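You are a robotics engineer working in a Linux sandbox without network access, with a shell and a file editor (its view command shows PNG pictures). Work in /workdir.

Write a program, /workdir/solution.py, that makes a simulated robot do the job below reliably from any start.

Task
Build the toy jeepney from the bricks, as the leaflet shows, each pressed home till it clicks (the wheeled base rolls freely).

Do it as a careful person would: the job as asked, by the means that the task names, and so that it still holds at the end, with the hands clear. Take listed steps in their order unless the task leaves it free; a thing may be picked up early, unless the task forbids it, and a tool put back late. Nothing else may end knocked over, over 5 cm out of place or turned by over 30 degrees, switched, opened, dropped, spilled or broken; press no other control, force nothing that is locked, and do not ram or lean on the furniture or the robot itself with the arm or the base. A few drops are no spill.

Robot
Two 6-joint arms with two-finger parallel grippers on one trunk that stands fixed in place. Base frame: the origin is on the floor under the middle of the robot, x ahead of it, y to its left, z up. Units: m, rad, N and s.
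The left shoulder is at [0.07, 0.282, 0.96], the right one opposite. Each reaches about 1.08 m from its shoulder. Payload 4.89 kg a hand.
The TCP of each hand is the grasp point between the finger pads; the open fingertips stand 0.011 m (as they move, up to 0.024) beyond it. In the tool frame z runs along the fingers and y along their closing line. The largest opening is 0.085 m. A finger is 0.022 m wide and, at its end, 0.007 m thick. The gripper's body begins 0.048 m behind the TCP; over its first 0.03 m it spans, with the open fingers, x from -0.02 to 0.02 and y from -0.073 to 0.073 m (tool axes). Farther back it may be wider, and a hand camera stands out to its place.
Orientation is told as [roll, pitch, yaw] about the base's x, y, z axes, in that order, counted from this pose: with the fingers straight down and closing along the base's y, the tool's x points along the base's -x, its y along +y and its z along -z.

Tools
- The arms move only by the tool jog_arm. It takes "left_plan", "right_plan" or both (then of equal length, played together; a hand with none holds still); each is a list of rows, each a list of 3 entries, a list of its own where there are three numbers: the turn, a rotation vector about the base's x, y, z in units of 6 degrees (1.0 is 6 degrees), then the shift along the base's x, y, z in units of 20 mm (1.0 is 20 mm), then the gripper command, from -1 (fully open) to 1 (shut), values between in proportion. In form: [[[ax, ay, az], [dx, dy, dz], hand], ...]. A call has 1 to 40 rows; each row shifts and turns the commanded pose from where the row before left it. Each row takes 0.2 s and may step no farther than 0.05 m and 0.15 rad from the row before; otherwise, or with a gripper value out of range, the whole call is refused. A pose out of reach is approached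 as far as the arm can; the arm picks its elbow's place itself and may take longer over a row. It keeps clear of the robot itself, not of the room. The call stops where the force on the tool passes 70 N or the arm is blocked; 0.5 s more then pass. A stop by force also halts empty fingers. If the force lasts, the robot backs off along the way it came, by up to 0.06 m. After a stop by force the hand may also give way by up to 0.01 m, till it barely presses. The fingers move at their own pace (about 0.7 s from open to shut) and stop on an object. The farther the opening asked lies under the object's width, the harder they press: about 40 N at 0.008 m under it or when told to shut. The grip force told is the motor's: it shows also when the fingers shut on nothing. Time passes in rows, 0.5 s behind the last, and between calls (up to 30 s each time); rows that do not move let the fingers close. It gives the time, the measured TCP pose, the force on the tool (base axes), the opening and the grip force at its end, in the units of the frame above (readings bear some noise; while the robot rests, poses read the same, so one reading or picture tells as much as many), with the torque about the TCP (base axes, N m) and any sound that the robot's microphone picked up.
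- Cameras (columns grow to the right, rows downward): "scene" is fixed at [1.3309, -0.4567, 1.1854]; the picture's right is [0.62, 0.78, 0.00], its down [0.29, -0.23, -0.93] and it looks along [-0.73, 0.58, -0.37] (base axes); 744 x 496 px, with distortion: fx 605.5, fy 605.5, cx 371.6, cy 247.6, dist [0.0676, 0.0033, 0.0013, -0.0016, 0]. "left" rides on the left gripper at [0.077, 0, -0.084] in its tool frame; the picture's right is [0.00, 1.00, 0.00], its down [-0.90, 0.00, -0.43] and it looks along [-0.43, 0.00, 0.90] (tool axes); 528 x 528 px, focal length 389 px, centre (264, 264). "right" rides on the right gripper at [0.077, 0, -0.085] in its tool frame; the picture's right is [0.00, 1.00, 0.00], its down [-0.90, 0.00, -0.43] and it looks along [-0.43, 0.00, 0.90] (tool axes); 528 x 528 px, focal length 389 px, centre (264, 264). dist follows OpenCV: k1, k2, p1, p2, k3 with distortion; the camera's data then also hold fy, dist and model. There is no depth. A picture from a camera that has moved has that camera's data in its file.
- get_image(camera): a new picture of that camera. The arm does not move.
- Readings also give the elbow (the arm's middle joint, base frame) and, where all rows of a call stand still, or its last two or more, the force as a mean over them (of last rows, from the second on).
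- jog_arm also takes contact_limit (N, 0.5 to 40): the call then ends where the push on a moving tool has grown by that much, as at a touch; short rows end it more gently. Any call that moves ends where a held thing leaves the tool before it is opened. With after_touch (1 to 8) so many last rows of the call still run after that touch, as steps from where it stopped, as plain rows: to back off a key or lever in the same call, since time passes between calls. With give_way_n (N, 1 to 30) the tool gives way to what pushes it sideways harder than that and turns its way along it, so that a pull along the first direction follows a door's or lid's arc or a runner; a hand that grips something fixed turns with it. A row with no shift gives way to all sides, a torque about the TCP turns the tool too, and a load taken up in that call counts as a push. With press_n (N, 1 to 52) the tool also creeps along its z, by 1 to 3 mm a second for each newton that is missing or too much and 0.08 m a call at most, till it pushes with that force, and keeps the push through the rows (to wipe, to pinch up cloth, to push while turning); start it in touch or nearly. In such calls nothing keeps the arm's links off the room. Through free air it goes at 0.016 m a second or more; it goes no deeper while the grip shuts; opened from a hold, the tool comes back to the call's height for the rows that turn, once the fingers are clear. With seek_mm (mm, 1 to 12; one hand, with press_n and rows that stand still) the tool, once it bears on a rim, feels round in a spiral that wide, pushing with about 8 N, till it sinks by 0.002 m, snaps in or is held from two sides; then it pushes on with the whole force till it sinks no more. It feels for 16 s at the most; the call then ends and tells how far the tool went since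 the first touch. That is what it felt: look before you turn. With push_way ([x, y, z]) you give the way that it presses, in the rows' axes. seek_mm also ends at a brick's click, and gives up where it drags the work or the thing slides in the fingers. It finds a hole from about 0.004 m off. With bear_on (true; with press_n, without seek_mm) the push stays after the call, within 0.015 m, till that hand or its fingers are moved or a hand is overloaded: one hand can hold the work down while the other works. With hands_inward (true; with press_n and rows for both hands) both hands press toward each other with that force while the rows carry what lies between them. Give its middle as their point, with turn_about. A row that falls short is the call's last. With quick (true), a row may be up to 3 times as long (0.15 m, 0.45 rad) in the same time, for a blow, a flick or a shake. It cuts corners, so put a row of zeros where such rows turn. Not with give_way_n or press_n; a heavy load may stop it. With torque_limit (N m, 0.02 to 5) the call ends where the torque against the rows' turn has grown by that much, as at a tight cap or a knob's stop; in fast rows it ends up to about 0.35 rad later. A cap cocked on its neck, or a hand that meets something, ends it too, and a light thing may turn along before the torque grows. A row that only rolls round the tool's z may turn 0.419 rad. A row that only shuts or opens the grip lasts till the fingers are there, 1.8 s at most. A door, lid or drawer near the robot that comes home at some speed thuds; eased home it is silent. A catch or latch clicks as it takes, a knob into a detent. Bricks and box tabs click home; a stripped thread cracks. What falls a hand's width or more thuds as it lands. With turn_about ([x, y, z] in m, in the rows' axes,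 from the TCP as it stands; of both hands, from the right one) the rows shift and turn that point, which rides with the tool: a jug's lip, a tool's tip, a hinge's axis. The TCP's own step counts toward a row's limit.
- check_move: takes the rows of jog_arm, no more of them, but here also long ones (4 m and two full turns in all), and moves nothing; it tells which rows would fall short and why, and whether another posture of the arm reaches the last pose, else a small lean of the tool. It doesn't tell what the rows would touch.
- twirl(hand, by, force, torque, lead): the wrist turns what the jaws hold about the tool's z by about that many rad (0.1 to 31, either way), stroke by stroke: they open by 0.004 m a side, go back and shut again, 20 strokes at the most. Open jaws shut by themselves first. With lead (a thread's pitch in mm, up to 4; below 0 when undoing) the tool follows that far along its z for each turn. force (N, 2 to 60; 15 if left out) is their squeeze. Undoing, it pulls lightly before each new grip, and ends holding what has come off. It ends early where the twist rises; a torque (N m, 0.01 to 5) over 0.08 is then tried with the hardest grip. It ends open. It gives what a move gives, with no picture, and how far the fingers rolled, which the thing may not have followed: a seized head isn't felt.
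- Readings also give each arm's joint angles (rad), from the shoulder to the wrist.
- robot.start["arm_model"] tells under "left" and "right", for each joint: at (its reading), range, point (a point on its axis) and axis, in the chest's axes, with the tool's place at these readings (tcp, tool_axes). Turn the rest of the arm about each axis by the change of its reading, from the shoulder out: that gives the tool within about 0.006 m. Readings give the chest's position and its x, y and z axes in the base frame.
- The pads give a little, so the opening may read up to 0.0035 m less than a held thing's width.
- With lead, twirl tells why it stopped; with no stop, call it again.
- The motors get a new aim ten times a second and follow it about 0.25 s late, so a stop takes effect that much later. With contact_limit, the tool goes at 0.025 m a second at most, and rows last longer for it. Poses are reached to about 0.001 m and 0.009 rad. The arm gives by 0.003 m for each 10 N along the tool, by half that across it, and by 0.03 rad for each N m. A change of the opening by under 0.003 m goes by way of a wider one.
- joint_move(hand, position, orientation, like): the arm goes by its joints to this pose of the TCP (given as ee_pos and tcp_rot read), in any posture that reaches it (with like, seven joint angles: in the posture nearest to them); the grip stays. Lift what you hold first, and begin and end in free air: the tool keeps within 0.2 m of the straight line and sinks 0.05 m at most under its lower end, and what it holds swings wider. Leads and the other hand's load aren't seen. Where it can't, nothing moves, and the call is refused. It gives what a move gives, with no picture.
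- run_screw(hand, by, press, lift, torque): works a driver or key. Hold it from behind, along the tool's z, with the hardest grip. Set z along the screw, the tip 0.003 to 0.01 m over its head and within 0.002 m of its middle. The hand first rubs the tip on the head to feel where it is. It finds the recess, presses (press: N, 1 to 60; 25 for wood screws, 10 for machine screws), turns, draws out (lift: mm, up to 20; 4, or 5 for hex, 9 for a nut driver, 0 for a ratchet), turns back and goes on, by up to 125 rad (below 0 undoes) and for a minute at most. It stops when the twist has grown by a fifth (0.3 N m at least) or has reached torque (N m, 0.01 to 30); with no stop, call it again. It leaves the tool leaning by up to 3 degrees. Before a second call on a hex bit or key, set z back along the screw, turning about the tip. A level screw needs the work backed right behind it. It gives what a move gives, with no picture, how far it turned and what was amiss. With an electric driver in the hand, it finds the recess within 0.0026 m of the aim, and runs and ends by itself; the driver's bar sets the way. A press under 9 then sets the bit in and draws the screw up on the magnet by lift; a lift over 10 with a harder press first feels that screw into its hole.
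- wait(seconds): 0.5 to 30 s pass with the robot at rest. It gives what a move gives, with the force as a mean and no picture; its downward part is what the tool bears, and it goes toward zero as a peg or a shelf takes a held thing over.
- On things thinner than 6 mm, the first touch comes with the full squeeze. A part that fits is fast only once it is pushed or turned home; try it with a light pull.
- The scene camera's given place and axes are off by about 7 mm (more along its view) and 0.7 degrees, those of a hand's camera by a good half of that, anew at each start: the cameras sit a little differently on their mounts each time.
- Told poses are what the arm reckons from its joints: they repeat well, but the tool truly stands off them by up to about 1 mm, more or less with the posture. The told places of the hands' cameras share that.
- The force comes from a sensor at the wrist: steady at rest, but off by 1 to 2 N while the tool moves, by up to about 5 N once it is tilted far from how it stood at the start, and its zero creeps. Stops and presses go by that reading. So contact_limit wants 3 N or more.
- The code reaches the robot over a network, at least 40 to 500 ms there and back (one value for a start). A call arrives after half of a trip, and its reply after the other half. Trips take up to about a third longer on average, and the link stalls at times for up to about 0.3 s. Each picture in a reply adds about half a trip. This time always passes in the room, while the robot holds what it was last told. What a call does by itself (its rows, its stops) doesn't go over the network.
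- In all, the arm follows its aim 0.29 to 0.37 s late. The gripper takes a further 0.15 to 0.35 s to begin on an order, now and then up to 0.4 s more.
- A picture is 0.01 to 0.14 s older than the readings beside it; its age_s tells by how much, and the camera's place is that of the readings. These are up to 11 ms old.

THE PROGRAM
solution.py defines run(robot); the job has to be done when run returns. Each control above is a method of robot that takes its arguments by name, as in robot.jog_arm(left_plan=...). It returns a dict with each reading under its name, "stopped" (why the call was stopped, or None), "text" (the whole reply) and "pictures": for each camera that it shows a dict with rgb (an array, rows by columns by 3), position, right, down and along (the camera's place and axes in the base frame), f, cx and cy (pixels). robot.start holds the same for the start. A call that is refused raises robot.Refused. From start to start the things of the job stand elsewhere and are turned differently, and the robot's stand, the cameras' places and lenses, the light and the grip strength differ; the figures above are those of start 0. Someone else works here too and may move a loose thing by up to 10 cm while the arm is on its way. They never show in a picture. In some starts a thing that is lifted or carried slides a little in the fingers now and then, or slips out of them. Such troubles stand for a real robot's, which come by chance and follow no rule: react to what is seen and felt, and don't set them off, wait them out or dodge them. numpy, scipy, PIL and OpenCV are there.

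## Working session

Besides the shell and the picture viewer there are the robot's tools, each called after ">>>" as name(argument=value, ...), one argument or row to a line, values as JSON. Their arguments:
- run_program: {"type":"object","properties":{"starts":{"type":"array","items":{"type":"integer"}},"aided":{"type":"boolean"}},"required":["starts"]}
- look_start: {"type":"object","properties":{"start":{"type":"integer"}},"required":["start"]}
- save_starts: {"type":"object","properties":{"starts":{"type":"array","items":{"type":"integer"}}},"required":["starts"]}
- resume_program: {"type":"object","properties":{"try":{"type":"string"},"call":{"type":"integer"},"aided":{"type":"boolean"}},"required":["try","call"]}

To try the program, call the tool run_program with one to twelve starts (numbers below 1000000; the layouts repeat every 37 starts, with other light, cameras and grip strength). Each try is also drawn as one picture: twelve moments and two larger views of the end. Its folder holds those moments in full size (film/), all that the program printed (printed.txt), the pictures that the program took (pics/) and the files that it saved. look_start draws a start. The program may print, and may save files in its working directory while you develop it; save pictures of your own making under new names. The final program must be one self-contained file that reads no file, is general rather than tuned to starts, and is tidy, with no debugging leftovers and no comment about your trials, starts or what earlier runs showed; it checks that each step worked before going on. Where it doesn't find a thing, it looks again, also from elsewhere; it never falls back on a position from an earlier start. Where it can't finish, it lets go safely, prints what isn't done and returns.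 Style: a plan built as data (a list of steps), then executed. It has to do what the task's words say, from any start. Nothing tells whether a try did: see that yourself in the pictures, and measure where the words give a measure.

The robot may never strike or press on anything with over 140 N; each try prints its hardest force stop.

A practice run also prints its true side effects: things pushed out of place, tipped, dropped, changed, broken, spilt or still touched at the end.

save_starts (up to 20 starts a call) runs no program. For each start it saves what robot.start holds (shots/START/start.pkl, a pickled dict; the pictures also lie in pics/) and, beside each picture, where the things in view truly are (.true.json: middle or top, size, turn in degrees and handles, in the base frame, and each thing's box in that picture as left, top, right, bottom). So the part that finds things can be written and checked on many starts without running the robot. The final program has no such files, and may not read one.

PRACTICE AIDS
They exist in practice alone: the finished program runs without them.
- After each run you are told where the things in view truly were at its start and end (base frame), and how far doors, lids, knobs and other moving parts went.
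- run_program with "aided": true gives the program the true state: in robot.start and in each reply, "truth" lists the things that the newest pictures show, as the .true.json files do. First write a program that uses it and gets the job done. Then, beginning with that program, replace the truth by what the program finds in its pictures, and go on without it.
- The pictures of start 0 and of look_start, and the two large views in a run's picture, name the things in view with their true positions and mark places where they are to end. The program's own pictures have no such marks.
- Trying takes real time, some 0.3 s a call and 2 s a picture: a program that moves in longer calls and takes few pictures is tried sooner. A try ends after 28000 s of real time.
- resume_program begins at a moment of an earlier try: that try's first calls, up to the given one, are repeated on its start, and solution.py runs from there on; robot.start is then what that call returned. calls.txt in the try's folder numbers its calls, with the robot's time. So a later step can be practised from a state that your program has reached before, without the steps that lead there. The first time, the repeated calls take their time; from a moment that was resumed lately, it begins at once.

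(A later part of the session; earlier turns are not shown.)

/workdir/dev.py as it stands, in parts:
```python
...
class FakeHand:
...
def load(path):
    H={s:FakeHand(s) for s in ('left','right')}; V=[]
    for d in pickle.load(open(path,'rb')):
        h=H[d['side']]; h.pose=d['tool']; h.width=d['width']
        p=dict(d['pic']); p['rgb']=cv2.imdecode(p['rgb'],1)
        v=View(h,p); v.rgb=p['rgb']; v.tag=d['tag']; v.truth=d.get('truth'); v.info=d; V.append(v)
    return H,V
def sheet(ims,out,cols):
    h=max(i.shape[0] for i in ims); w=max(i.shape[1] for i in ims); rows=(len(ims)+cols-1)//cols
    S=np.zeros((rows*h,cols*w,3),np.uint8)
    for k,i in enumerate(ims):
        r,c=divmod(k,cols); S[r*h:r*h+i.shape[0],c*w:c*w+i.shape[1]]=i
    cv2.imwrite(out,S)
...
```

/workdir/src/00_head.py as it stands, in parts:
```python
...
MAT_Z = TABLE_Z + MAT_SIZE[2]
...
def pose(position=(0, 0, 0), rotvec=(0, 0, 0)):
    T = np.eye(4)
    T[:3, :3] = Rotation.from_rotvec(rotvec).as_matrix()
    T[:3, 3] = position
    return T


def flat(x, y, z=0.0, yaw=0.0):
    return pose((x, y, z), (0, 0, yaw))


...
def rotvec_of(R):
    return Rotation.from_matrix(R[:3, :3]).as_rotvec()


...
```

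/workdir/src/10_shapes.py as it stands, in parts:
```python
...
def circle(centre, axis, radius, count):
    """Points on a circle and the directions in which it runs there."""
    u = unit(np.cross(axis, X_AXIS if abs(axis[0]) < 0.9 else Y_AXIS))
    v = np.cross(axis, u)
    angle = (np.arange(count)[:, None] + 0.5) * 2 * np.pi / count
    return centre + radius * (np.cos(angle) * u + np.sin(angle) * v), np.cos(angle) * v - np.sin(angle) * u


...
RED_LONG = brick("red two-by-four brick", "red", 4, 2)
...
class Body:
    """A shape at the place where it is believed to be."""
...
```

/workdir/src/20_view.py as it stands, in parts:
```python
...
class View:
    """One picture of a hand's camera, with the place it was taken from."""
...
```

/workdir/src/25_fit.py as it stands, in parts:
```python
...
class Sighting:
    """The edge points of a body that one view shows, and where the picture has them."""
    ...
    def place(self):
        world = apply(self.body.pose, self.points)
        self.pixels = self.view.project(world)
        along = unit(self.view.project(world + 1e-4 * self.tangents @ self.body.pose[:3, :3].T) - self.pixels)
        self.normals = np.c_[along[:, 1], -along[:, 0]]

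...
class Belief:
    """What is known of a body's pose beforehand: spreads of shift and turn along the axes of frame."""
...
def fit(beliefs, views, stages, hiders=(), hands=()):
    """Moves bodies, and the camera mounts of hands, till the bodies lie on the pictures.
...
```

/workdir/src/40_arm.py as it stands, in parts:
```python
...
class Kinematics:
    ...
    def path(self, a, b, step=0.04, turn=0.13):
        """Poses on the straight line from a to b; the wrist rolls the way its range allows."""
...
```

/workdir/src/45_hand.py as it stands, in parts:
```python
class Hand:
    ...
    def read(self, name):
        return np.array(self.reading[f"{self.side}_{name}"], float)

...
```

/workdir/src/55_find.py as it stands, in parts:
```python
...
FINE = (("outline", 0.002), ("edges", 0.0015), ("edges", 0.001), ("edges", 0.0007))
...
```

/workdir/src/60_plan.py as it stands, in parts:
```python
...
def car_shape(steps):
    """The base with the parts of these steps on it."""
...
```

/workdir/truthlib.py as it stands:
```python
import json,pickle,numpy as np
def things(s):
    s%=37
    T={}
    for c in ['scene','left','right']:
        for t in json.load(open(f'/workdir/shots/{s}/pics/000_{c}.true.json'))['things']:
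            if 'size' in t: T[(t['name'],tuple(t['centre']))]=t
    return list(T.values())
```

```bash
cd /workdir && cat $(ls -d runs/* | tail -1)/printed.txt | cut -c1-260
```

```text
left [ 1.99  4.62  2.22  0.27 -0.24  0.02]
right [-3.98 -0.53  2.91 -0.27 -0.24  0.39]
15
None
grip 0.0635 40.0
G expected [   0.      0.     25.16 -127.28 -127.28    0.  ] by reading [  0.2   -0.43  25.32 127.31 126.96  -0.08]
G seen [ -0.    -0.06  25.61 126.96 126.87   0.14]
   hover 23 rel [ 0.95  0.2  24.83  0.19 -0.28  0.15] car [624.3   81.17 729.71   0.27  -0.06  70.75] cam-vs-reading [-0.17  0.13 -0.26]
G seen [  0.33  -0.04  25.38 127.15 126.85  -0.37]
offset (0, 0, 0)
   low 24 rel [ 0.9  -0.35  7.32 -0.4  -0.14  0.23] car [624.32  81.09 729.79   0.36  -0.09  70.77] cam-vs-reading [-0.29  0.07 -0.2 ]
   F [-0.18 -0.37  1.36] stopped in row 7 (left hand): the force on the tool changed by as much as was asked; the commanded pose now lies on the row's line, as far along as the tool got
   touch 25 rel [ 1.16 -0.59  4.39 -0.52 -0.13  0.23] car [624.29  80.94 729.62   0.46  -0.1   70.79] cam-vs-reading [-0.16  0.34 -0.08]
   F [-2.78  1.27 11.36] []
   13N 26 rel [ 1.17 -0.75  4.3  -0.38  0.14  0.12] car [623.93  80.19 729.52   0.59  -0.08  70.81] cam-vs-reading [-0.21  0.16  0.09]
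offset (1, 0, 0)
   low 27 rel [ 0.42  0.73  6.25  0.19 -0.08  0.1 ] car [623.84  80.3  729.69   0.56  -0.04  70.8 ] cam-vs-reading [-0.11  0.15  0.12]
   F [0.27 0.82 0.41] stopped in row 6 (left hand): the force on the tool changed by as much as was asked; the commanded pose now lies on the row's line, as far along as the tool got
   touch 28 rel [ 0.14 -0.12  3.84  0.41  0.01  0.1 ] car [623.71  81.1  730.02   0.36  -0.27  70.83] cam-vs-reading [-0.17  0.19 -0.16]
   F [-3.13  1.68 11.8 ] []
   13N 29 rel [ 0.15 -0.23  3.13  0.17 -0.07  0.16] car [623.66  80.69 729.72   0.46  -0.09  70.76] cam-vs-reading [-0.22  0.61 -0.03]
offset (2, 0, 0)
   low 30 rel [ 1.11  0.4   6.45 -0.51  0.17  0.14] car [624.1   81.73 729.52   0.81   0.05  70.42] cam-vs-reading [-0.14  0.17  0.16]
   F [0.36 0.39 1.4 ] stopped in row 8 (left hand): the force on the tool changed by as much as was asked; the commanded pose now lies on the row's line, as far along as the tool got
   touch 31 rel [ 1.81 -0.2   3.41 -0.45  0.11  0.14] car [624.21  81.71 729.5    0.86   0.01  70.42] cam-vs-reading [-0.2   0.17 -0.06]
   F [-2.98  1.04 11.29] []
   13N 32 rel [ 0.18 -0.2   3.27 -0.33  0.08  0.13] car [624.79  82.84 729.59   0.71  -0.04  70.43] cam-vs-reading [-0.15  0.21 -0.13]
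offset (3, 0, 0)
   low 33 rel [ 3.35  0.62  7.59 -0.14  0.05 -0.05] car [625.23  82.87 729.07   0.85   0.14  70.12] cam-vs-reading [-0.18  0.07 -0.08]
   F [-0.14  0.59  0.63] stopped in row 8 (left hand): the force on the tool changed by as much as was asked; the commanded pose now lies on the row's line, as far along as the tool got
   touch 34 rel [ 2.56 -0.13  3.03 -0.23  0.08  0.03] car [624.61  83.87 730.03   0.94   0.15  69.99] cam-vs-reading [-0.2   0.39 -0.01]
   F [-3.61  1.46 11.67] []
   13N 35 rel [ 2.19 -0.27  3.08 -0.06  0.06  0.13] car [625.07  84.73 729.87   0.83   0.08  69.92] cam-vs-reading [-0.27  0.39 -0.05]
offset (0, 1, 0)
   low 36 rel [ 0.36  0.31  5.73 -0.52 -0.33  0.12] car [624.49  84.49 731.14   0.94   0.73  69.89] cam-vs-reading [ 0.12  0.03 -0.09]
   F [-0.49  0.46  1.51] stopped in row 8 (left hand): the force on the tool changed by as much as was asked; the commanded pose now lies on the row's line, as far along as the tool got
   touch 37 rel [ 0.14 -0.19  3.28  0.65  0.21  0.12] car [624.31  84.4  729.71   0.7    0.13  69.9 ] cam-vs-reading [-0.28  0.14 -0.07]
   F [-3.86  0.87 11.57] []
   13N 38 rel [ 0.15 -0.21  3.2   0.72  0.3   0.08] car [624.29  83.99 729.64   0.67  -0.01  69.94] cam-vs-reading [-0.31  0.13 -0.1 ]
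offset (0, 2, 0)
   low 39 rel [ 0.05  1.58  7.09 -0.15 -0.01  0.01] car [623.88  84.3  730.15   0.68  -0.07  70.03] cam-vs-reading [-0.29  0.18 -0.12]
   F [-0.18  0.53  0.83] stopped in row 8 (left hand): the force on the tool changed by as much as was asked; the commanded pose now lies on the row's line, as far along as the tool got
   touch 40 rel [ 0.14  1.43  2.92 -0.06 -0.05  0.16] car [623.88  84.33 729.84   0.55  -0.06  69.83] cam-vs-reading [-0.38  0.18 -0.03]
   F [-1.54  0.53 10.85] []
   13N 41 rel [ 0.26  1.21  2.86 -0.18 -0.1   0.33] car [623.91  84.38 729.77   0.53  -0.07  69.68] cam-vs-reading [-0.45  0.31 -0.01]
offset (0, 3, 0)
   low 42 rel [0.1  2.08 6.71 0.11 0.03 0.35] car [623.65  84.69 730.53   0.48  -0.28  69.64] cam-vs-reading [ 0.01  0.09 -0.11]
   F [0.1  0.13 1.36] stopped in row 9 (left hand): the force on the tool changed by as much as was asked; the commanded pose now lies on the row's line, as far along as the tool got
   touch 43 rel [-0.31  2.53  1.39  0.09 -0.05  0.18] car [623.21  84.39 731.14   0.45  -0.21  69.82] cam-vs-reading [-0.13  0.33 -0.13]
   F [-2.57  1.05 11.1 ] []
   13N 44 rel [-0.4   2.31  1.15  0.03 -0.02  0.02] car [622.97  84.5  731.39   0.52  -0.19  69.98] cam-vs-reading [-0.16  0.16 -0.1 ]
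offset (0, 0, 3)
   low 45 rel [0.43 0.12 6.97 0.2  0.07 2.13] car [623.06  84.78 731.62   0.36  -0.27  70.96] cam-vs-reading [-0.03  0.37 -0.06]
   F [-0.43 -0.03  1.19] stopped in row 9 (left hand): the force on the tool changed by as much as was asked; the commanded pose now lies on the row's line, as far along as the tool got
   touch 46 rel [0.89 0.07 1.13 0.25 0.18 2.27] car [622.75  84.94 731.56   0.46  -0.43  71.4 ] cam-vs-reading [-0.24  0.15 -0.03]
   F [-3.19  0.81 10.93] []
   13N 47 rel [ 0.63 -0.17  0.97  0.25  0.45  1.76] car [622.31  84.84 731.81   0.6   -0.68  71.9 ] cam-vs-reading [-0.13  0.31  0.14]
offset (-1.5, -1.5, 0)
   low 48 rel [-1.24 -1.33  6.74  0.03  0.21  0.06] car [622.69  84.5  732.41   0.7   -0.79  71.97] cam-vs-reading [-0.21  0.27 -0.02]
   F [0.02 0.4  1.14] stopped in row 9 (left hand): the force on the tool changed by as much as was asked; the commanded pose now lies on the row's line, as far along as the tool got
   touch 49 rel [-0.39 -0.7   1.35  0.01  0.5  -0.28] car [623.14  83.95 731.65   0.94  -0.97  72.33] cam-vs-reading [-0.29  0.01  0.38]
   F [-3.    1.32 10.36] []
   13N 50 rel [-0.09 -0.48  2.38 -0.17  0.58 -0.26] car [623.22  83.12 730.92   1.04  -0.86  72.29] cam-vs-reading [-0.13  0.52 -0.3 ]
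G seen [  0.1    0.05  25.59 127.02 126.59  -0.38]
   touch 51 rel [ 1.26  1.37  3.35  0.34  0.42 -0.12] car [623.62  83.53 729.85   1.03  -1.01  72.13] cam-vs-reading [-0.3   0.37 -0.01]
   F [-8.2   2.9  31.14] ['heard: click']
   40N 52 rel [ 0.57  1.    0.22 -0.48  0.7   0.21] car [623.71  83.6  729.54   1.06  -0.9   71.89] cam-vs-reading [-0.15  0.5   0.02]
```

```bash
cd /workdir && cat >> dev.py <<'EOF'
def load2(path,only=None):
    V=[]; H={}
    D=pickle.load(open(path if path.endswith('pkl') else path+'/data.pkl','rb'))
    last={d['side']:d for d in D}
    for k,d in last.items():
        h=H[k]=FakeHand(k); h.mount=d['mount']; h.mat_colour=d['mat_colour']; h.told_mount=d['told_mount']; h.doubt=.002
    for i,d in enumerate(D):
        if only is not None and i not in only: V.append(None); continue
        h=H[d['side']]; h.width=d['width']; p=dict(d['pic']); p['rgb']=cv2.imdecode(p['rgb'],1)
        v=View(h,p); v.rgb=p['rgb']; v.tag=d['tag']; v.truth=d.get('truth'); v.info=d; V.append(v)
    return H,V
def mm(T): return np.r_[T[:3,3]*1000,np.degrees(rotvec_of(T))].round(2)
def whole(v,bodies,hiders=(),size=800,cols=((255,0,255),(0,255,0),(255,255,0))):
    k=size/528; im=cv2.resize(v.rgb[...,::-1],(size,size),interpolation=cv2.INTER_CUBIC).astype(np.float32)
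    im=np.clip(255*(np.clip(im,0,None)/max(np.percentile(im,99.5),1))**0.7,0,255).astype(np.uint8)
    im[cv2.resize(v.free,(size,size))==0,0]=140
    for i,b in enumerate(bodies):
        s=Sighting(b,v,list(hiders)+list(bodies),True); s.place()
        for p in (s.pixels+.5)*k-.5: cv2.circle(im,(int(p[0]*8),int(p[1]*8)),7,cols[i%3],-1,cv2.LINE_AA,3)
    return im
EOF
cat > t14.py <<'EOF'
exec(open('dev.py').read())
H,V=load2('runs/012_start0')
ims=[]
for i in (23,48):
    v=V[i]; t=[t for t in v.truth if 'base' in t['name']][0]; print(t)
    car=Body(car_shape([]),flat(*t['centre'][:2],MAT_Z,np.radians(t['yaw'])))
    held=Body(RED_LONG,v.tool@pose((0,0,.0255),np.radians([127.28,127.28,0])))
    fit({held:Belief(held.pose,(.002,.001,.002,.02,.05,.02),v.tool)},[v],FINE,[car])
    bel=Belief(car.pose,(.003,.003,.0015,.01,.01,.05))
    for k in range(5):
        fit({car:bel},[v],FINE,[held]); print(mm(car.pose))
    ims.append(whole(v,[car,held],size=950))
sheet(ims,'viz/a.png',2)
EOF
python3 t14.py
```

```text
{'name': 'dark grey wheeled base', 'centre': [0.624, 0.081, 0.747], 'size': [0.128, 0.09, 0.036], 'yaw': 71.0, 'tilt': 0, 'foot_top_z': [0.729, 0.765]}
[624.28  81.17 729.72   0.28  -0.03  70.75]
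[624.28  81.17 729.71   0.28  -0.03  70.75]
[624.28  81.17 729.72   0.28  -0.03  70.75]
[624.28  81.17 729.72   0.28  -0.03  70.75]
[624.28  81.17 729.72   0.28  -0.03  70.75]
{'name': 'dark grey wheeled base', 'centre': [0.623, 0.082, 0.753], 'size': [0.128, 0.09, 0.036], 'yaw': 72.0, 'tilt': 0, 'foot_top_z': [0.735, 0.772]}
[623.66  80.96 730.35   0.03   0.32  71.95]
[623.72  80.5  729.61   0.03   0.37  71.82]
[623.72  80.51 729.64   0.04   0.33  71.82]
[623.73  80.52 729.65   0.03   0.33  71.83]
[623.73  80.53 729.69   0.04   0.3   71.83]
```

View /workdir/viz/a.png

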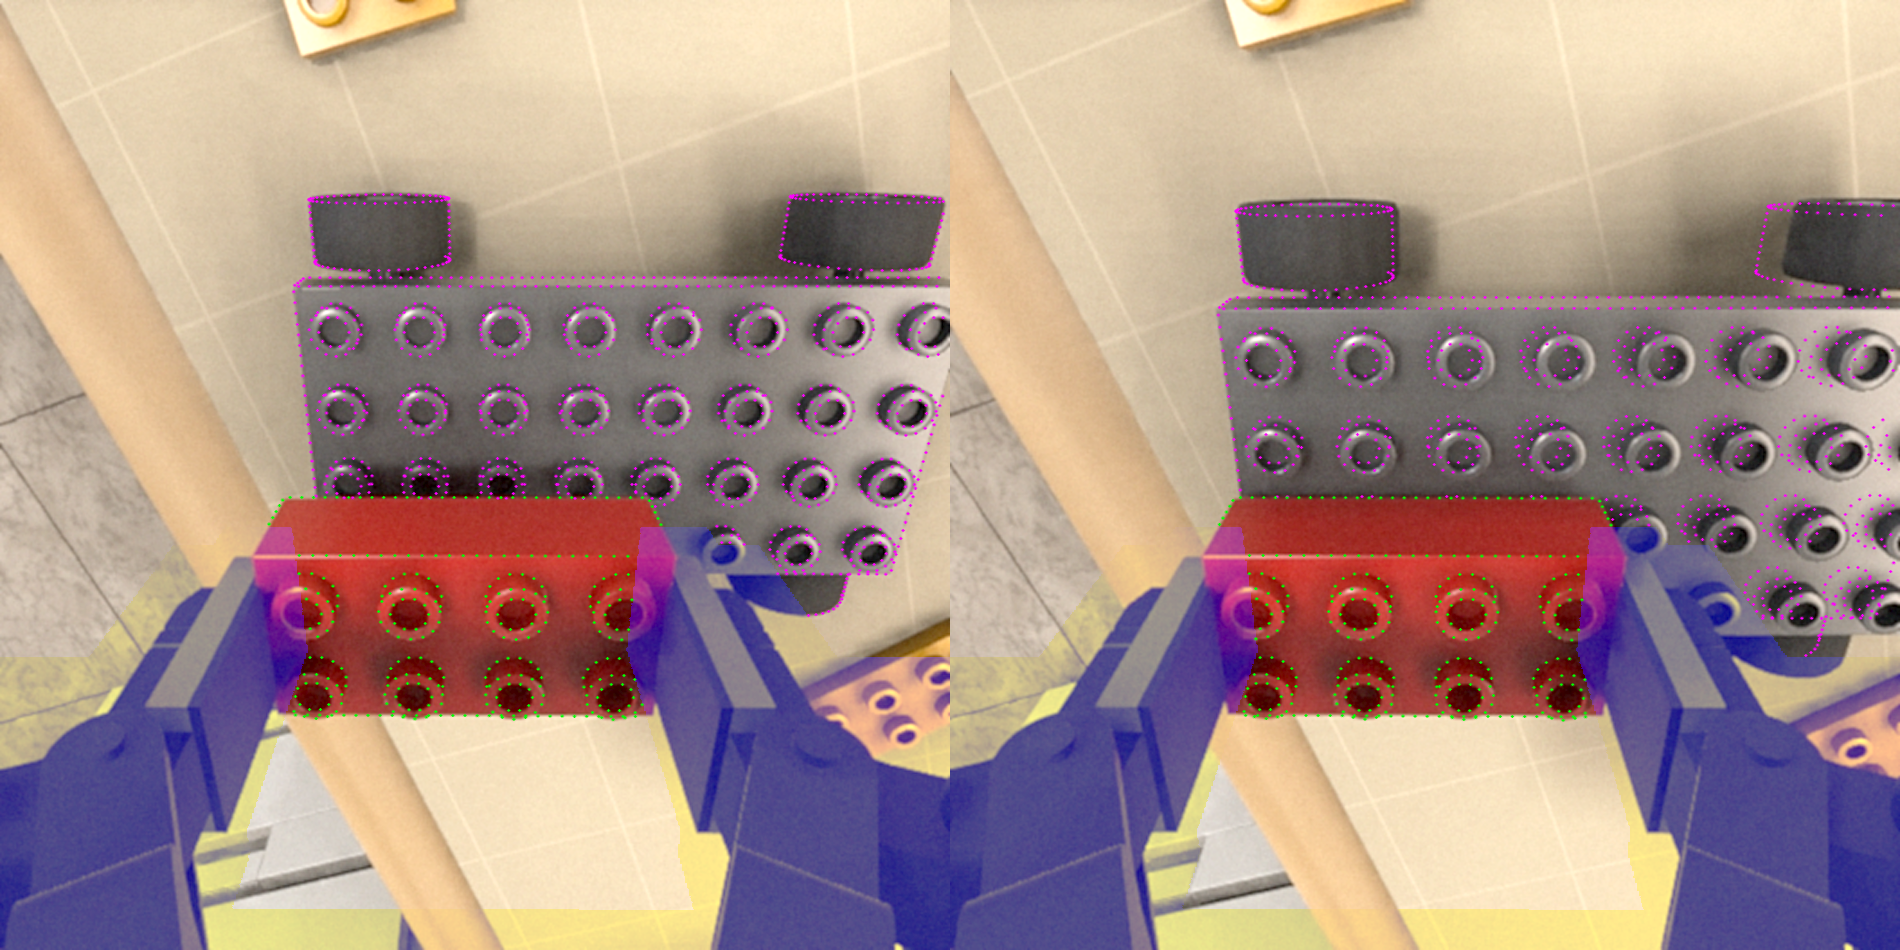

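```bash
cd /workdir && ls && wc -l src/*.py && cat src/00_head.py src/10_shapes.py
```

```text
cal.pkl
dev.py
dev_collect.py
dev_drift.py
dev_e1.py
dev_hooks.py
dev_survey.py
lib0.py
lib1.py
o1.txt
o2.txt
pics
px.npy
runs
shots
solution.py
src
start0
t1.py
t10.py
t11.py
t12.py
t13.py
t14.py
t2.py
t3.py
t4.py
t5.py
t6.py
t7.py
t8.py
t9.py
tools_sheet.py
truthlib.py
viz
  105 src/00_head.py
  190 src/10_shapes.py
   33 src/18_colour.py
   92 src/20_view.py
  162 src/25_fit.py
   68 src/30_room.py
   97 src/40_arm.py
   64 src/45_hand.py
  103 src/50_space.py
  174 src/55_find.py
   74 src/60_plan.py
  102 src/70_scout.py
 1264 total
"""Builds the toy jeepney from the loose bricks, in the order of the leaflet.

The hand cameras find every part by fitting a model of its edges to the
pictures.  Each part is gripped, measured again in the hand, set on its studs
and pressed until it clicks.  All lengths are in metres, all poses are 4x4
matrices in the robot's base frame.
"""
import functools
import itertools
from dataclasses import dataclass, field

import cv2
import numpy as np
from scipy import ndimage
from scipy.spatial import ConvexHull
from scipy.spatial.transform import Rotation

TABLE_Z = 0.720
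MAT_SIZE = np.array([0.62, 0.32, 0.009])
MAT_Z = TABLE_Z + MAT_SIZE[2]
PITCH = 0.016
BRICK_H = 0.0192
PLATE_H = 0.0064
STUD_H = 0.004
DECK_H = 0.032


class Trouble(Exception):
    """A step did not work out as it was planned."""


# ---------------------------------------------------------------- geometry

def unit(v):
    return v / np.maximum(np.linalg.norm(v, axis=-1, keepdims=True), 1e-12)


def pose(position=(0, 0, 0), rotvec=(0, 0, 0)):
    T = np.eye(4)
    T[:3, :3] = Rotation.from_rotvec(rotvec).as_matrix()
    T[:3, 3] = position
    return T


def flat(x, y, z=0.0, yaw=0.0):
    return pose((x, y, z), (0, 0, yaw))


def inverse(T):
    out = np.eye(4)
    out[:3, :3] = T[:3, :3].T
    out[:3, 3] = -T[:3, :3].T @ T[:3, 3]
    return out


def apply(T, points):
    return np.asarray(points) @ T[:3, :3].T + T[:3, 3]


def shifted(T, shift):
    out = T.copy()
    out[:3, 3] += shift
    return out


def turned(T, rotvec):
    """T turned about its own origin, by a rotation given in the outer frame."""
    out = T.copy()
    out[:3, :3] = Rotation.from_rotvec(rotvec).as_matrix() @ T[:3, :3]
    return out


def rotvec_of(R):
    return Rotation.from_matrix(R[:3, :3]).as_rotvec()


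def turn_between(a, b):
    """The shortest rotation vector that takes direction a to direction b."""
    axis = np.cross(a, b)
    return unit(axis) * np.arctan2(np.linalg.norm(axis), np.dot(a, b))


def separation(a, b):
    """The distance and the angle between two poses."""
    return np.linalg.norm(a[:3, 3] - b[:3, 3]), np.linalg.norm(rotvec_of(a @ inverse(b)))


def wrap(angle):
    return (angle + np.pi) % (2 * np.pi) - np.pi


def yaw_of(T):
    return np.arctan2(T[1, 0], T[0, 0])


def tilt_of(T):
    return np.arccos(np.clip(T[2, 2], -1, 1))


def box_distance(points, T, half):
    """Signed distance of points from the box with middle T and these half sizes."""
    q = np.abs((points - T[:3, 3]) @ T[:3, :3]) - half
    return np.linalg.norm(np.maximum(q, 0), axis=-1) + np.minimum(q.max(axis=-1), 0)


# ---------------------------------------------------------------- shapes of the parts

STUD_R, STUD_HOLE_R = 0.0046, 0.00285
PLAY = 0.0005
X_AXIS, Y_AXIS, Z_AXIS = np.eye(3)


def corners_of(low, high):
    return np.array(list(itertools.product(*zip(low, high))), float)


def hull_of(points):
    return points[ConvexHull(points).vertices]


def circle(centre, axis, radius, count):
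    """Points on a circle and the directions in which it runs there."""
    u = unit(np.cross(axis, X_AXIS if abs(axis[0]) < 0.9 else Y_AXIS))
    v = np.cross(axis, u)
    angle = (np.arange(count)[:, None] + 0.5) * 2 * np.pi / count
    return centre + radius * (np.cos(angle) * u + np.sin(angle) * v), np.cos(angle) * v - np.sin(angle) * u


class Shape:
    """A rigid thing as convex solids and points on its edges; the origin is under its middle."""

    def __init__(self, name="", colour="", size=(0, 0, 0), turns=2):
        self.name, self.colour, self.size, self.turns = name, colour, np.array(size, float), turns
        self.hulls, self.cylinders, self.boxes = [], [], []
        self.planes = np.zeros((0, 10, 4))
        self.points, self.tangents, self.fine = np.zeros((0, 3)), np.zeros((0, 3)), np.zeros(0, bool)

    def add_edge(self, points, tangents, fine=False):
        self.points = np.vstack([self.points, points])
        self.tangents = np.vstack([self.tangents, np.broadcast_to(tangents, points.shape)])
        self.fine = np.append(self.fine, np.broadcast_to(fine, len(points)))

    def add_line(self, a, b, fine=False):
        a, b = np.array(a), np.array(b)
        count = max(2, int(np.linalg.norm(b - a) / 0.002))
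        self.add_edge(a + (np.arange(count)[:, None] + 0.5) / count * (b - a), unit(b - a), fine)

    def add_loop(self, corners, fine=False):
        for a, b in zip(corners, np.roll(corners, -1, axis=0)):
            self.add_line(a, b, fine)

    def add_solid(self, corners, hiding_corners=None):
        faces = np.unique(ConvexHull(corners if hiding_corners is None else hiding_corners).equations.round(7), axis=0)
        self.planes = np.vstack([self.planes, faces[np.arange(10) % len(faces)][None]])
        self.hulls.append(corners)

    def add_prism(self, profile, half_width):
        """A convex outline of (x, z) corners, drawn out along y."""
        ends = [np.array([(x, y, z) for x, z in profile]) for y in (-half_width, half_width)]
        for end in ends:
            self.add_loop(end)
        for a, b in zip(*ends):
            self.add_line(a, b)
        self.add_solid(np.vstack(ends))

    def add_box(self, half_x, half_y, bottom, top):
        self.add_prism([(-half_x, bottom), (half_x, bottom), (half_x, top), (-half_x, top)], half_y)

    def add_cylinder(self, a, b, radius, fine=False):
        a, b = np.array(a), np.array(b)
        axis = unit(b - a)
        for end in (a, b):
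            self.add_edge(*circle(end, axis, radius, max(12, int(radius / 0.0003))), fine)
        self.add_solid(*(np.vstack([circle(end, axis, radius, n)[0] for end in (a, b)]) for n in (20, 8)))
        if not fine:
            self.cylinders.append((a, b, radius))

    def add_studs(self, columns, rows, z, shift=0.0):
        for i, j in itertools.product(range(columns), range(rows)):
            foot = np.array([(i - (columns - 1) / 2) * PITCH + shift, (j - (rows - 1) / 2) * PITCH, z])
            self.add_cylinder(foot, foot + STUD_H * Z_AXIS, STUD_R, fine=True)
            self.add_edge(*circle(foot + STUD_H * Z_AXIS, Z_AXIS, STUD_HOLE_R, 10), fine=True)
        if columns * rows > 4:
            self.hulls[-columns * rows:] = [hull_of(np.vstack(self.hulls[-columns * rows:]))]
        half = np.array([columns - 1, rows - 1]) * PITCH / 2 + STUD_R
        self.add_bulk((shift - half[0], -half[1], z), (shift + half[0], half[1], z + STUD_H))

    def add_bulk(self, low, high):
        """A box that the hands have to keep clear of."""
        self.boxes.append((pose(np.add(low, high) / 2), np.subtract(high, low) / 2))

    def add_shape(self, other, T):
        self.add_edge(apply(T, other.points), other.tangents @ T[:3, :3].T, other.fine)
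        self.hulls += [apply(T, corners) for corners in other.hulls]
        self.planes = np.vstack([self.planes, other.planes @ inverse(T)])
        self.cylinders += [(apply(T, a), apply(T, b), radius) for a, b, radius in other.cylinders]
        self.boxes += [(T @ middle, half) for middle, half in other.boxes]

    def edges_from(self, eye):
        """All edge points, with the sides of the cylinders as they are seen from eye."""
        points, tangents, fine = [self.points], [self.tangents], [self.fine]
        for a, b, radius in self.cylinders:
            axis = unit(b - a)
            toward = eye - a - axis * ((eye - a) @ axis)
            lean = min(radius / max(np.linalg.norm(toward), 1e-6), 1)
            for side in (1, -1):
                out = lean * unit(toward) + side * np.sqrt(1 - lean ** 2) * np.cross(axis, unit(toward))
                points.append(a + radius * out + np.linspace(0.1, 0.9, 9)[:, None] * (b - a))
                tangents.append(np.tile(axis, (9, 1)))
                fine.append(np.zeros(9, bool))
        return np.vstack(points), np.vstack(tangents), np.concatenate(fine)

    @property
    def middle(self):
        return np.array([0, 0, self.size[2] / 2])

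    def corners(self):
        return hull_of(np.vstack(self.hulls))


def blank(name, colour, columns, rows, height, turns):
    shape = Shape(name, colour, (columns * PITCH - PLAY, rows * PITCH - PLAY, height), turns)
    shape.add_bulk((*-shape.size[:2] / 2, 0), (*shape.size[:2] / 2, height))
    return shape


def brick(name, colour, columns, rows, height=BRICK_H):
    shape = blank(name, colour, columns, rows, height, 4 if columns == rows else 2)
    shape.add_box(*shape.size[:2] / 2, 0, height)
    shape.add_studs(columns, rows, height)
    return shape


def round_brick():
    shape = blank("yellow round brick", "yellow", 1, 1, BRICK_H, 12)
    shape.add_cylinder((0, 0, 0), (0, 0, BRICK_H), 0.0076)
    shape.add_studs(1, 1, BRICK_H)
    return shape


def sloped_brick():
    shape = blank("green sloped brick", "green", 2, 2, BRICK_H, 1)
    half = shape.size[0] / 2
    shape.add_prism([(-half, 0), (half, 0), (half, 0.0066), (0, BRICK_H), (-half, BRICK_H)], half)
    shape.add_studs(1, 2, BRICK_H, shift=-PITCH / 2)
    return shape


def window_frame():
    shape = brick("white window frame", "white", 4, 1, 2 * BRICK_H)
    x, low, high = 0.027, 0.006, 0.032
    for y in (-shape.size[1] / 2, shape.size[1] / 2):
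        shape.add_loop([(-x, y, low), (x, y, low), (x, y, high), (-x, y, high)], fine=True)
    return shape


def wheeled_base():
    shape = Shape("wheeled base", "dark", (8 * PITCH - PLAY, 4 * PITCH - PLAY, DECK_H))
    shape.add_box(*shape.size[:2] / 2, 0.0224, DECK_H)
    shape.add_bulk((-0.064, -0.032, 0.006), (0.064, 0.032, DECK_H))
    shape.add_studs(8, 4, DECK_H)
    for x, side in itertools.product((-0.049, 0.049), (-1, 1)):
        shape.add_cylinder((x, side * 0.034, 0.014), (x, side * 0.046, 0.014), 0.014)
        shape.add_bulk((x - 0.014, side * 0.04 - 0.006, 0), (x + 0.014, side * 0.04 + 0.006, 0.028))
    return shape


BASE = wheeled_base()
RED_LONG = brick("red two-by-four brick", "red", 4, 2)
BLUE_LONG = brick("blue two-by-four brick", "blue", 4, 2)
GREEN_SQUARE = brick("green two-by-two brick", "green", 2, 2)
ORANGE_SQUARE = brick("orange two-by-two brick", "orange", 2, 2)
RED_SHORT = brick("red one-by-two brick", "red", 2, 1)
PLATE = brick("yellow two-by-six plate", "yellow", 6, 2, PLATE_H)
ROUND, SLOPE, WINDOW = round_brick(), sloped_brick(), window_frame()
SHAPES = [RED_LONG, RED_SHORT, BLUE_LONG, GREEN_SQUARE, SLOPE, ORANGE_SQUARE, PLATE, ROUND, BASE, WINDOW]


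@dataclass(eq=False)
class Body:
    """A shape at the place where it is believed to be."""
    shape: Shape
    pose: np.ndarray
    score: float = 0.0

    @property
    def middle(self):
        return apply(self.pose, self.shape.middle)

    @property
    def boxes(self):
        return [(self.pose @ middle, half) for middle, half in self.shape.boxes]
```

```bash
cd /workdir && cat src/18_colour.py src/20_view.py src/25_fit.py
```

```text
# ---------------------------------------------------------------- colours

# Where each colour lies in the plane of (log red/green, log blue/green), the mat being at (0, 0).
# Shade leaves these ratios alone; gloss draws them toward grey along the given line.
COLOUR_LINES = {
    "ground": [(0.0, 0.0), (0.09, -0.09), (0.12, -0.19)],
    "grey": [(-0.06, 0.10), (-0.11, 0.21)],
    "red": [(0.35, 0.08), (1.0, 0.02), (2.5, -0.05)],
    "orange": [(0.33, -0.11), (0.50, -0.33), (0.62, -0.80), (0.70, -2.5)],
    "yellow": [(0.17, -0.33), (0.24, -0.70), (0.28, -2.5)],
    "green": [(-0.30, -0.04), (-0.70, -0.33), (-2.5, -0.80)],
    "blue": [(-0.12, 0.42), (-0.30, 0.68), (-0.80, 0.92), (-2.5, 1.1)],
}
# How well a grey pixel's lightness (log, against the mat) suits white and dark plastic.
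GREY_LIGHTNESS = {"white": ((-0.9, -0.6, -0.2, 0.05), (-1, 0.25, 0.35, 1)),
                  "dark": ((-0.6, -0.3, 0.1, 0.3), (1, 0.6, 0.3, -1))}
COLOUR_STEP, COLOUR_RANGE = 0.01, 2.5


def colour_tables():
    """For each colour, a table from 1 (clearly this colour) to -1 (clearly another)."""
    cells, distance = round(2 * COLOUR_RANGE / COLOUR_STEP), {}
    for name, line in COLOUR_LINES.items():
        image = np.ones((cells, cells), np.uint8)
        cv2.polylines(image, [np.round(np.add(line, COLOUR_RANGE) / COLOUR_STEP).astype(np.int32)], False, 0)
        distance[name] = ndimage.distance_transform_edt(image).astype(np.float32) * COLOUR_STEP
    return {name: np.clip((np.min([d for other, d in distance.items() if other != name], axis=0) - own) / 0.07, -1, 1)
            for name, own in distance.items()}


COLOUR_TABLES = colour_tables()


# ---------------------------------------------------------------- pictures

def camera_pose(picture):
    return np.vstack([np.column_stack([picture[key] for key in ("right", "down", "along", "position")]), [0, 0, 0, 1]])


class View:
    """One picture of a hand's camera, with the place it was taken from."""

    def __init__(self, hand, picture):
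        self.hand, self.opening, self.told = hand, hand.width, camera_pose(picture)
        self.tool = self.told @ inverse(hand.told_mount)
        self.focal = picture["f"]
        self.middle = np.array([picture["cx"], picture["cy"]]) - 0.5
        self.smooth = cv2.GaussianBlur(picture["rgb"].astype(np.float32), (0, 0), 0.7)
        self.log = np.log(self.smooth + 6)
        self.maps = {}

    @property
    def camera(self):
        return self.told @ self.hand.mount

    def project(self, points):
        local = apply(inverse(self.camera), points)
        return local[..., :2] / np.maximum(local[..., 2:], 1e-3) * self.focal + self.middle

    def ray(self, pixel):
        return self.camera[:3, :3] @ np.append((np.asarray(pixel) - self.middle) / self.focal, 1)

    def on_plane(self, pixel, z):
        eye, ray = self.camera[:3, 3], self.ray(pixel)
        return eye + ray * (z - eye[2]) / min(ray[2], -1e-3)

    def shows(self, body, margin=20):
        return np.abs(self.project(body.middle) - self.middle).max() < self.middle[0] + margin

    def is_close(self, body):
        return np.linalg.norm(body.middle - self.camera[:3, 3]) < 0.27

    def may_hide(self, other, body):
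        sight = [b.middle - self.camera[:3, 3] for b in (other, body)]
        spread = sum((np.linalg.norm(b.shape.size) / 2 + 0.01) / np.linalg.norm(s) for b, s in zip((other, body), sight))
        return other is not body and np.linalg.norm(unit(sight[0]) - unit(sight[1])) < spread

    def outline(self, corner_sets):
        """Mask of the pixels covered by convex bodies, each given by its corners."""
        mask = np.zeros(self.log.shape[:2], np.uint8)
        for corners in corner_sets:
            pixels = np.clip(self.project(corners), -4000, 4000)
            cv2.fillConvexPoly(mask, cv2.convexHull(np.round(pixels * 8).astype(np.int32)), 1, shift=3)
        return mask

    @property
    def free(self):
        """Mask of the pixels that the hand's own fingers leave free."""
        key = ("free", self.hand.mount.tobytes())
        if key not in self.maps:
            margin = self.hand.doubt
            boxes = finger_boxes(self.opening) + [((-0.015, -0.075, -0.08), (0.015, 0.075, -0.050))]
            corners = [apply(self.tool, box_surface(np.subtract(low, margin), np.add(high, margin), 1))
                       for low, high in boxes]
            self.maps[key] = 1 - self.outline(corners)
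        return self.maps[key]

    def colour(self, name):
        """How clearly each pixel is of the named colour, or of one of several, from 1 to -1."""
        if " " in name:
            return np.max([self.colour(one) for one in name.split()], axis=0)
        if name not in self.maps:
            relative = self.log - self.hand.mat_colour
            if name in COLOUR_TABLES:
                cells = (relative[..., ::2] - relative[..., 1:2] + COLOUR_RANGE) / COLOUR_STEP
                image = cv2.remap(COLOUR_TABLES[name], cells.astype(np.float32), None, cv2.INTER_LINEAR,
                                  borderMode=cv2.BORDER_REPLICATE)
                if name != "grey":
                    stud_gap = np.ones((int(0.005 * self.focal / max(self.told[2, 3] - MAT_Z, 0.12)) * 2 + 1,) * 2)
                    image = np.maximum(image, cv2.morphologyEx(image, cv2.MORPH_CLOSE, stud_gap).clip(None, 0.2))
                self.maps[name] = image
            else:
                likely = np.interp(relative.mean(axis=2), *GREY_LIGHTNESS[name])
                self.maps[name] = np.minimum(self.colour("grey"), likely).astype(np.float32)
        return self.maps[name]

    def lookup(self, image, pixels):
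        """The values of an image at the nearest pixels, and which of these can be seen."""
        u, v = np.moveaxis(np.round(pixels).astype(int), -1, 0)
        rows, columns = image.shape[:2]
        inside = (u >= 0) & (u < columns) & (v >= 0) & (v < rows)
        u, v = np.clip(u, 0, columns - 1), np.clip(v, 0, rows - 1)
        return image[v, u], inside & (self.free[v, u] > 0)


# ---------------------------------------------------------------- fitting shapes to pictures

MOUNT_SPREADS = np.array([0.005, 0.005, 0.005, 0.01, 0.01, 0.01])


def hidden_by(planes, points, eye):
    """Which points have one of the convex solids between them and eye."""
    hidden = np.zeros(len(points), bool)
    at_eye = planes[..., :3] @ eye + planes[..., 3] + 0.0002
    for faces, far in zip(planes, at_eye):
        near = points @ faces[:, :3].T + faces[:, 3] + 0.0002
        crossing = near / np.where(near == far, 1e-12, near - far)
        enter = np.where(near > 0, np.where(far < 0, crossing, 2), 0).max(axis=1)
        leave = np.where((near <= 0) & (far > 0), crossing, 1).min(axis=1)
        hidden |= enter < leave
    return hidden


class Sighting:
    """The edge points of a body that one view shows, and where the picture has them."""

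    def __init__(self, body, view, hiders=(), fine=True):
        self.body, self.view = body, view
        eye = apply(inverse(body.pose), view.camera[:3, 3])
        points, tangents, is_fine = body.shape.edges_from(eye)
        self.scale = view.focal / np.linalg.norm(eye - body.shape.middle)
        pixels = view.project(apply(body.pose, points))
        keep = view.lookup(view.free, pixels)[1] & (pixels.min(axis=1) > 3) & (pixels.max(axis=1) < len(view.free) - 4)
        if not fine:
            keep &= ~is_fine
        keep[keep] = ~hidden_by(body.shape.planes, points[keep], eye)
        for other in hiders:
            if keep.any() and view.may_hide(other, body):
                local = inverse(other.pose)
                keep[keep] = ~hidden_by(other.shape.planes, apply(local @ body.pose, points[keep]),
                                        apply(local, view.camera[:3, 3]))
        self.points, self.tangents, self.fine = points[keep], tangents[keep], is_fine[keep]

    def place(self):
        world = apply(self.body.pose, self.points)
        self.pixels = self.view.project(world)
        along = unit(self.view.project(world + 1e-4 * self.tangents @ self.body.pose[:3, :3].T) - self.pixels)
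        self.normals = np.c_[along[:, 1], -along[:, 0]]

    def keep(self, which):
        self.points, self.tangents, self.fine = self.points[which], self.tangents[which], self.fine[which]
        self.place()

    def profile(self, image, offsets):
        """The image across each edge point, averaged a little along the edge."""
        along = np.c_[-self.normals[:, 1], self.normals[:, 0]]
        where = self.pixels[:, None] + offsets[:, None] * self.normals[:, None]
        return sum(cv2.remap(image, (where + k * along[:, None]).astype(np.float32), None, cv2.INTER_LINEAR,
                             borderMode=cv2.BORDER_REPLICATE) for k in (-1, 0, 1)) / 3

    def pick(self, response, offsets, reach):
        """Takes the best peak of each row as the place of that edge point."""
        peak = np.zeros_like(response, bool)
        peak[:, 1:-1] = (response[:, 1:-1] >= response[:, :-2]) & (response[:, 1:-1] > response[:, 2:])
        merit = peak * response * np.exp(-0.5 * (offsets / reach) ** 2)
        best, row = np.clip(merit.argmax(axis=1), 1, len(offsets) - 2), np.arange(len(response))
        left, top, right = (response[row, best + k] for k in (-1, 0, 1))
        shift = np.clip(0.5 * (left - right) / np.minimum(left - 2 * top + right, -1e-9), -1, 1)
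        self.offsets = offsets[best] + shift * (offsets[1] - offsets[0])
        self.targets = self.pixels + self.offsets[:, None] * self.normals
        self.weights = np.where(merit.max(axis=1) > 0, np.clip(top, 0, 1), 0)

    def match_outline(self, reach):
        """Matches the body's outline with the border of its colour."""
        self.place()
        if len(self.points):
            mask = self.view.outline([apply(self.body.pose, corners) for corners in self.body.shape.hulls])
            before, after = self.profile(mask.astype(np.float32), np.array([-2.0, 2.0])).T
            on_outline = np.abs(before - after) > 0.6
            self.keep(on_outline)
            self.normals *= np.sign(before - after)[on_outline, None]
        if not len(self.points):
            return False
        width = int(np.clip(0.003 * self.scale, 3, 8))
        offsets = np.arange(-round(1.5 * reach) - width, round(1.5 * reach) + width + 1.0)
        colour = self.profile(self.view.colour(self.body.shape.colour), offsets)
        step = ndimage.correlate1d(colour, np.r_[np.ones(width), 0, -np.ones(width)] / (2 * width), axis=1)
        self.pick(step[:, width:-width], offsets[width:-width], reach)
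        return True

    def match_edges(self, reach):
        """Matches each edge point with the nearest strong change of colour."""
        self.place()
        if not len(self.points):
            return False
        offsets = np.arange(-np.ceil(2 * reach) - 1, np.ceil(2 * reach) + 1.1, 0.5)
        colours = self.profile(self.view.smooth, offsets)
        change = np.linalg.norm(colours[:, 2:] - colours[:, :-2], axis=2)
        contrast = change / (0.12 * np.linalg.norm(colours, axis=2).mean(axis=1, keepdims=True) + 6)
        self.pick(contrast, offsets[1:-1], reach)
        return True

    def equations(self, tolerance):
        """Weighted misfits in pixels, and their slopes for a move of the body and of the camera."""
        camera, world = self.view.camera, apply(self.body.pose, self.points)
        local = apply(inverse(camera), world)
        misfit = np.sum((self.targets - self.view.project(world)) * self.normals, axis=1)
        slope = np.c_[self.normals, -np.sum(self.normals * local[:, :2], axis=1) / local[:, 2]]
        slope *= self.view.focal / local[:, 2:]
        outer = slope @ camera[:3, :3].T
        weight = np.sqrt(self.weights / (1 + (misfit / tolerance) ** 2) ** 2)[:, None] / (3 * tolerance)
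        return (weight[:, 0] * misfit, weight * np.c_[outer, np.cross(world - self.body.middle, outer)],
                -weight * np.c_[slope, np.cross(local, slope)])


@dataclass
class Belief:
    """What is known of a body's pose beforehand: spreads of shift and turn along the axes of frame."""
    pose: np.ndarray
    spreads: tuple
    frame: np.ndarray = field(default_factory=lambda: np.eye(4))

    def equations(self, body):
        axes = np.kron(np.eye(2), self.frame[:3, :3].T) / np.array(self.spreads)[:, None]
        gap = np.r_[apply(self.pose, body.shape.middle) - body.middle, rotvec_of(self.pose @ inverse(body.pose))]
        return axes @ gap, axes


def nudge(body, twist):
    middle = body.middle
    body.pose = turned(body.pose, twist[3:])
    body.pose = shifted(body.pose, middle + twist[:3] - body.middle)


def fit(beliefs, views, stages, hiders=(), hands=()):
    """Moves bodies, and the camera mounts of hands, till the bodies lie on the pictures.

    beliefs maps each body to its Belief; a stage is ("outline" or "edges", reach in metres).
    """
    slot = {thing: np.arange(6) + 6 * k for k, thing in enumerate([*beliefs, *hands])}
    for how, reach in stages:
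        sightings = []
        for body, view in itertools.product(beliefs, views):
            if view.shows(body):
                seen = Sighting(body, view, hiders, fine=how == "edges" and view.is_close(body))
                pixels = max(reach * seen.scale, 1.0)
                if seen.match_outline(pixels) if how == "outline" else seen.match_edges(pixels):
                    sightings.append((seen, pixels))
        for share in (0.8, 0.5, 0.35):
            terms = [(slot[body], *belief.equations(body)) for body, belief in beliefs.items()]
            terms += [(slot[hand], -np.r_[hand.mount[:3, 3], rotvec_of(hand.mount)] / MOUNT_SPREADS,
                       np.diag(1 / MOUNT_SPREADS)) for hand in hands]
            for seen, pixels in sightings:
                misfit, by_body, by_mount = seen.equations(share * pixels)
                if seen.view.hand in hands:
                    terms.append((np.r_[slot[seen.body], slot[seen.view.hand]], misfit, np.c_[by_body, by_mount]))
                else:
                    terms.append((slot[seen.body], misfit, by_body))
            stiffness, pull = np.zeros((6 * len(slot),) * 2), np.zeros(6 * len(slot))
            for where, misfit, slopes in terms:
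                stiffness[np.ix_(where, where)] += slopes.T @ slopes
                pull[where] += slopes.T @ misfit
            step = np.linalg.solve(stiffness, pull)
            for body in beliefs:
                nudge(body, step[slot[body]])
            for hand in hands:
                hand.mount = hand.mount @ pose(*step[slot[hand]].reshape(2, 3))
```

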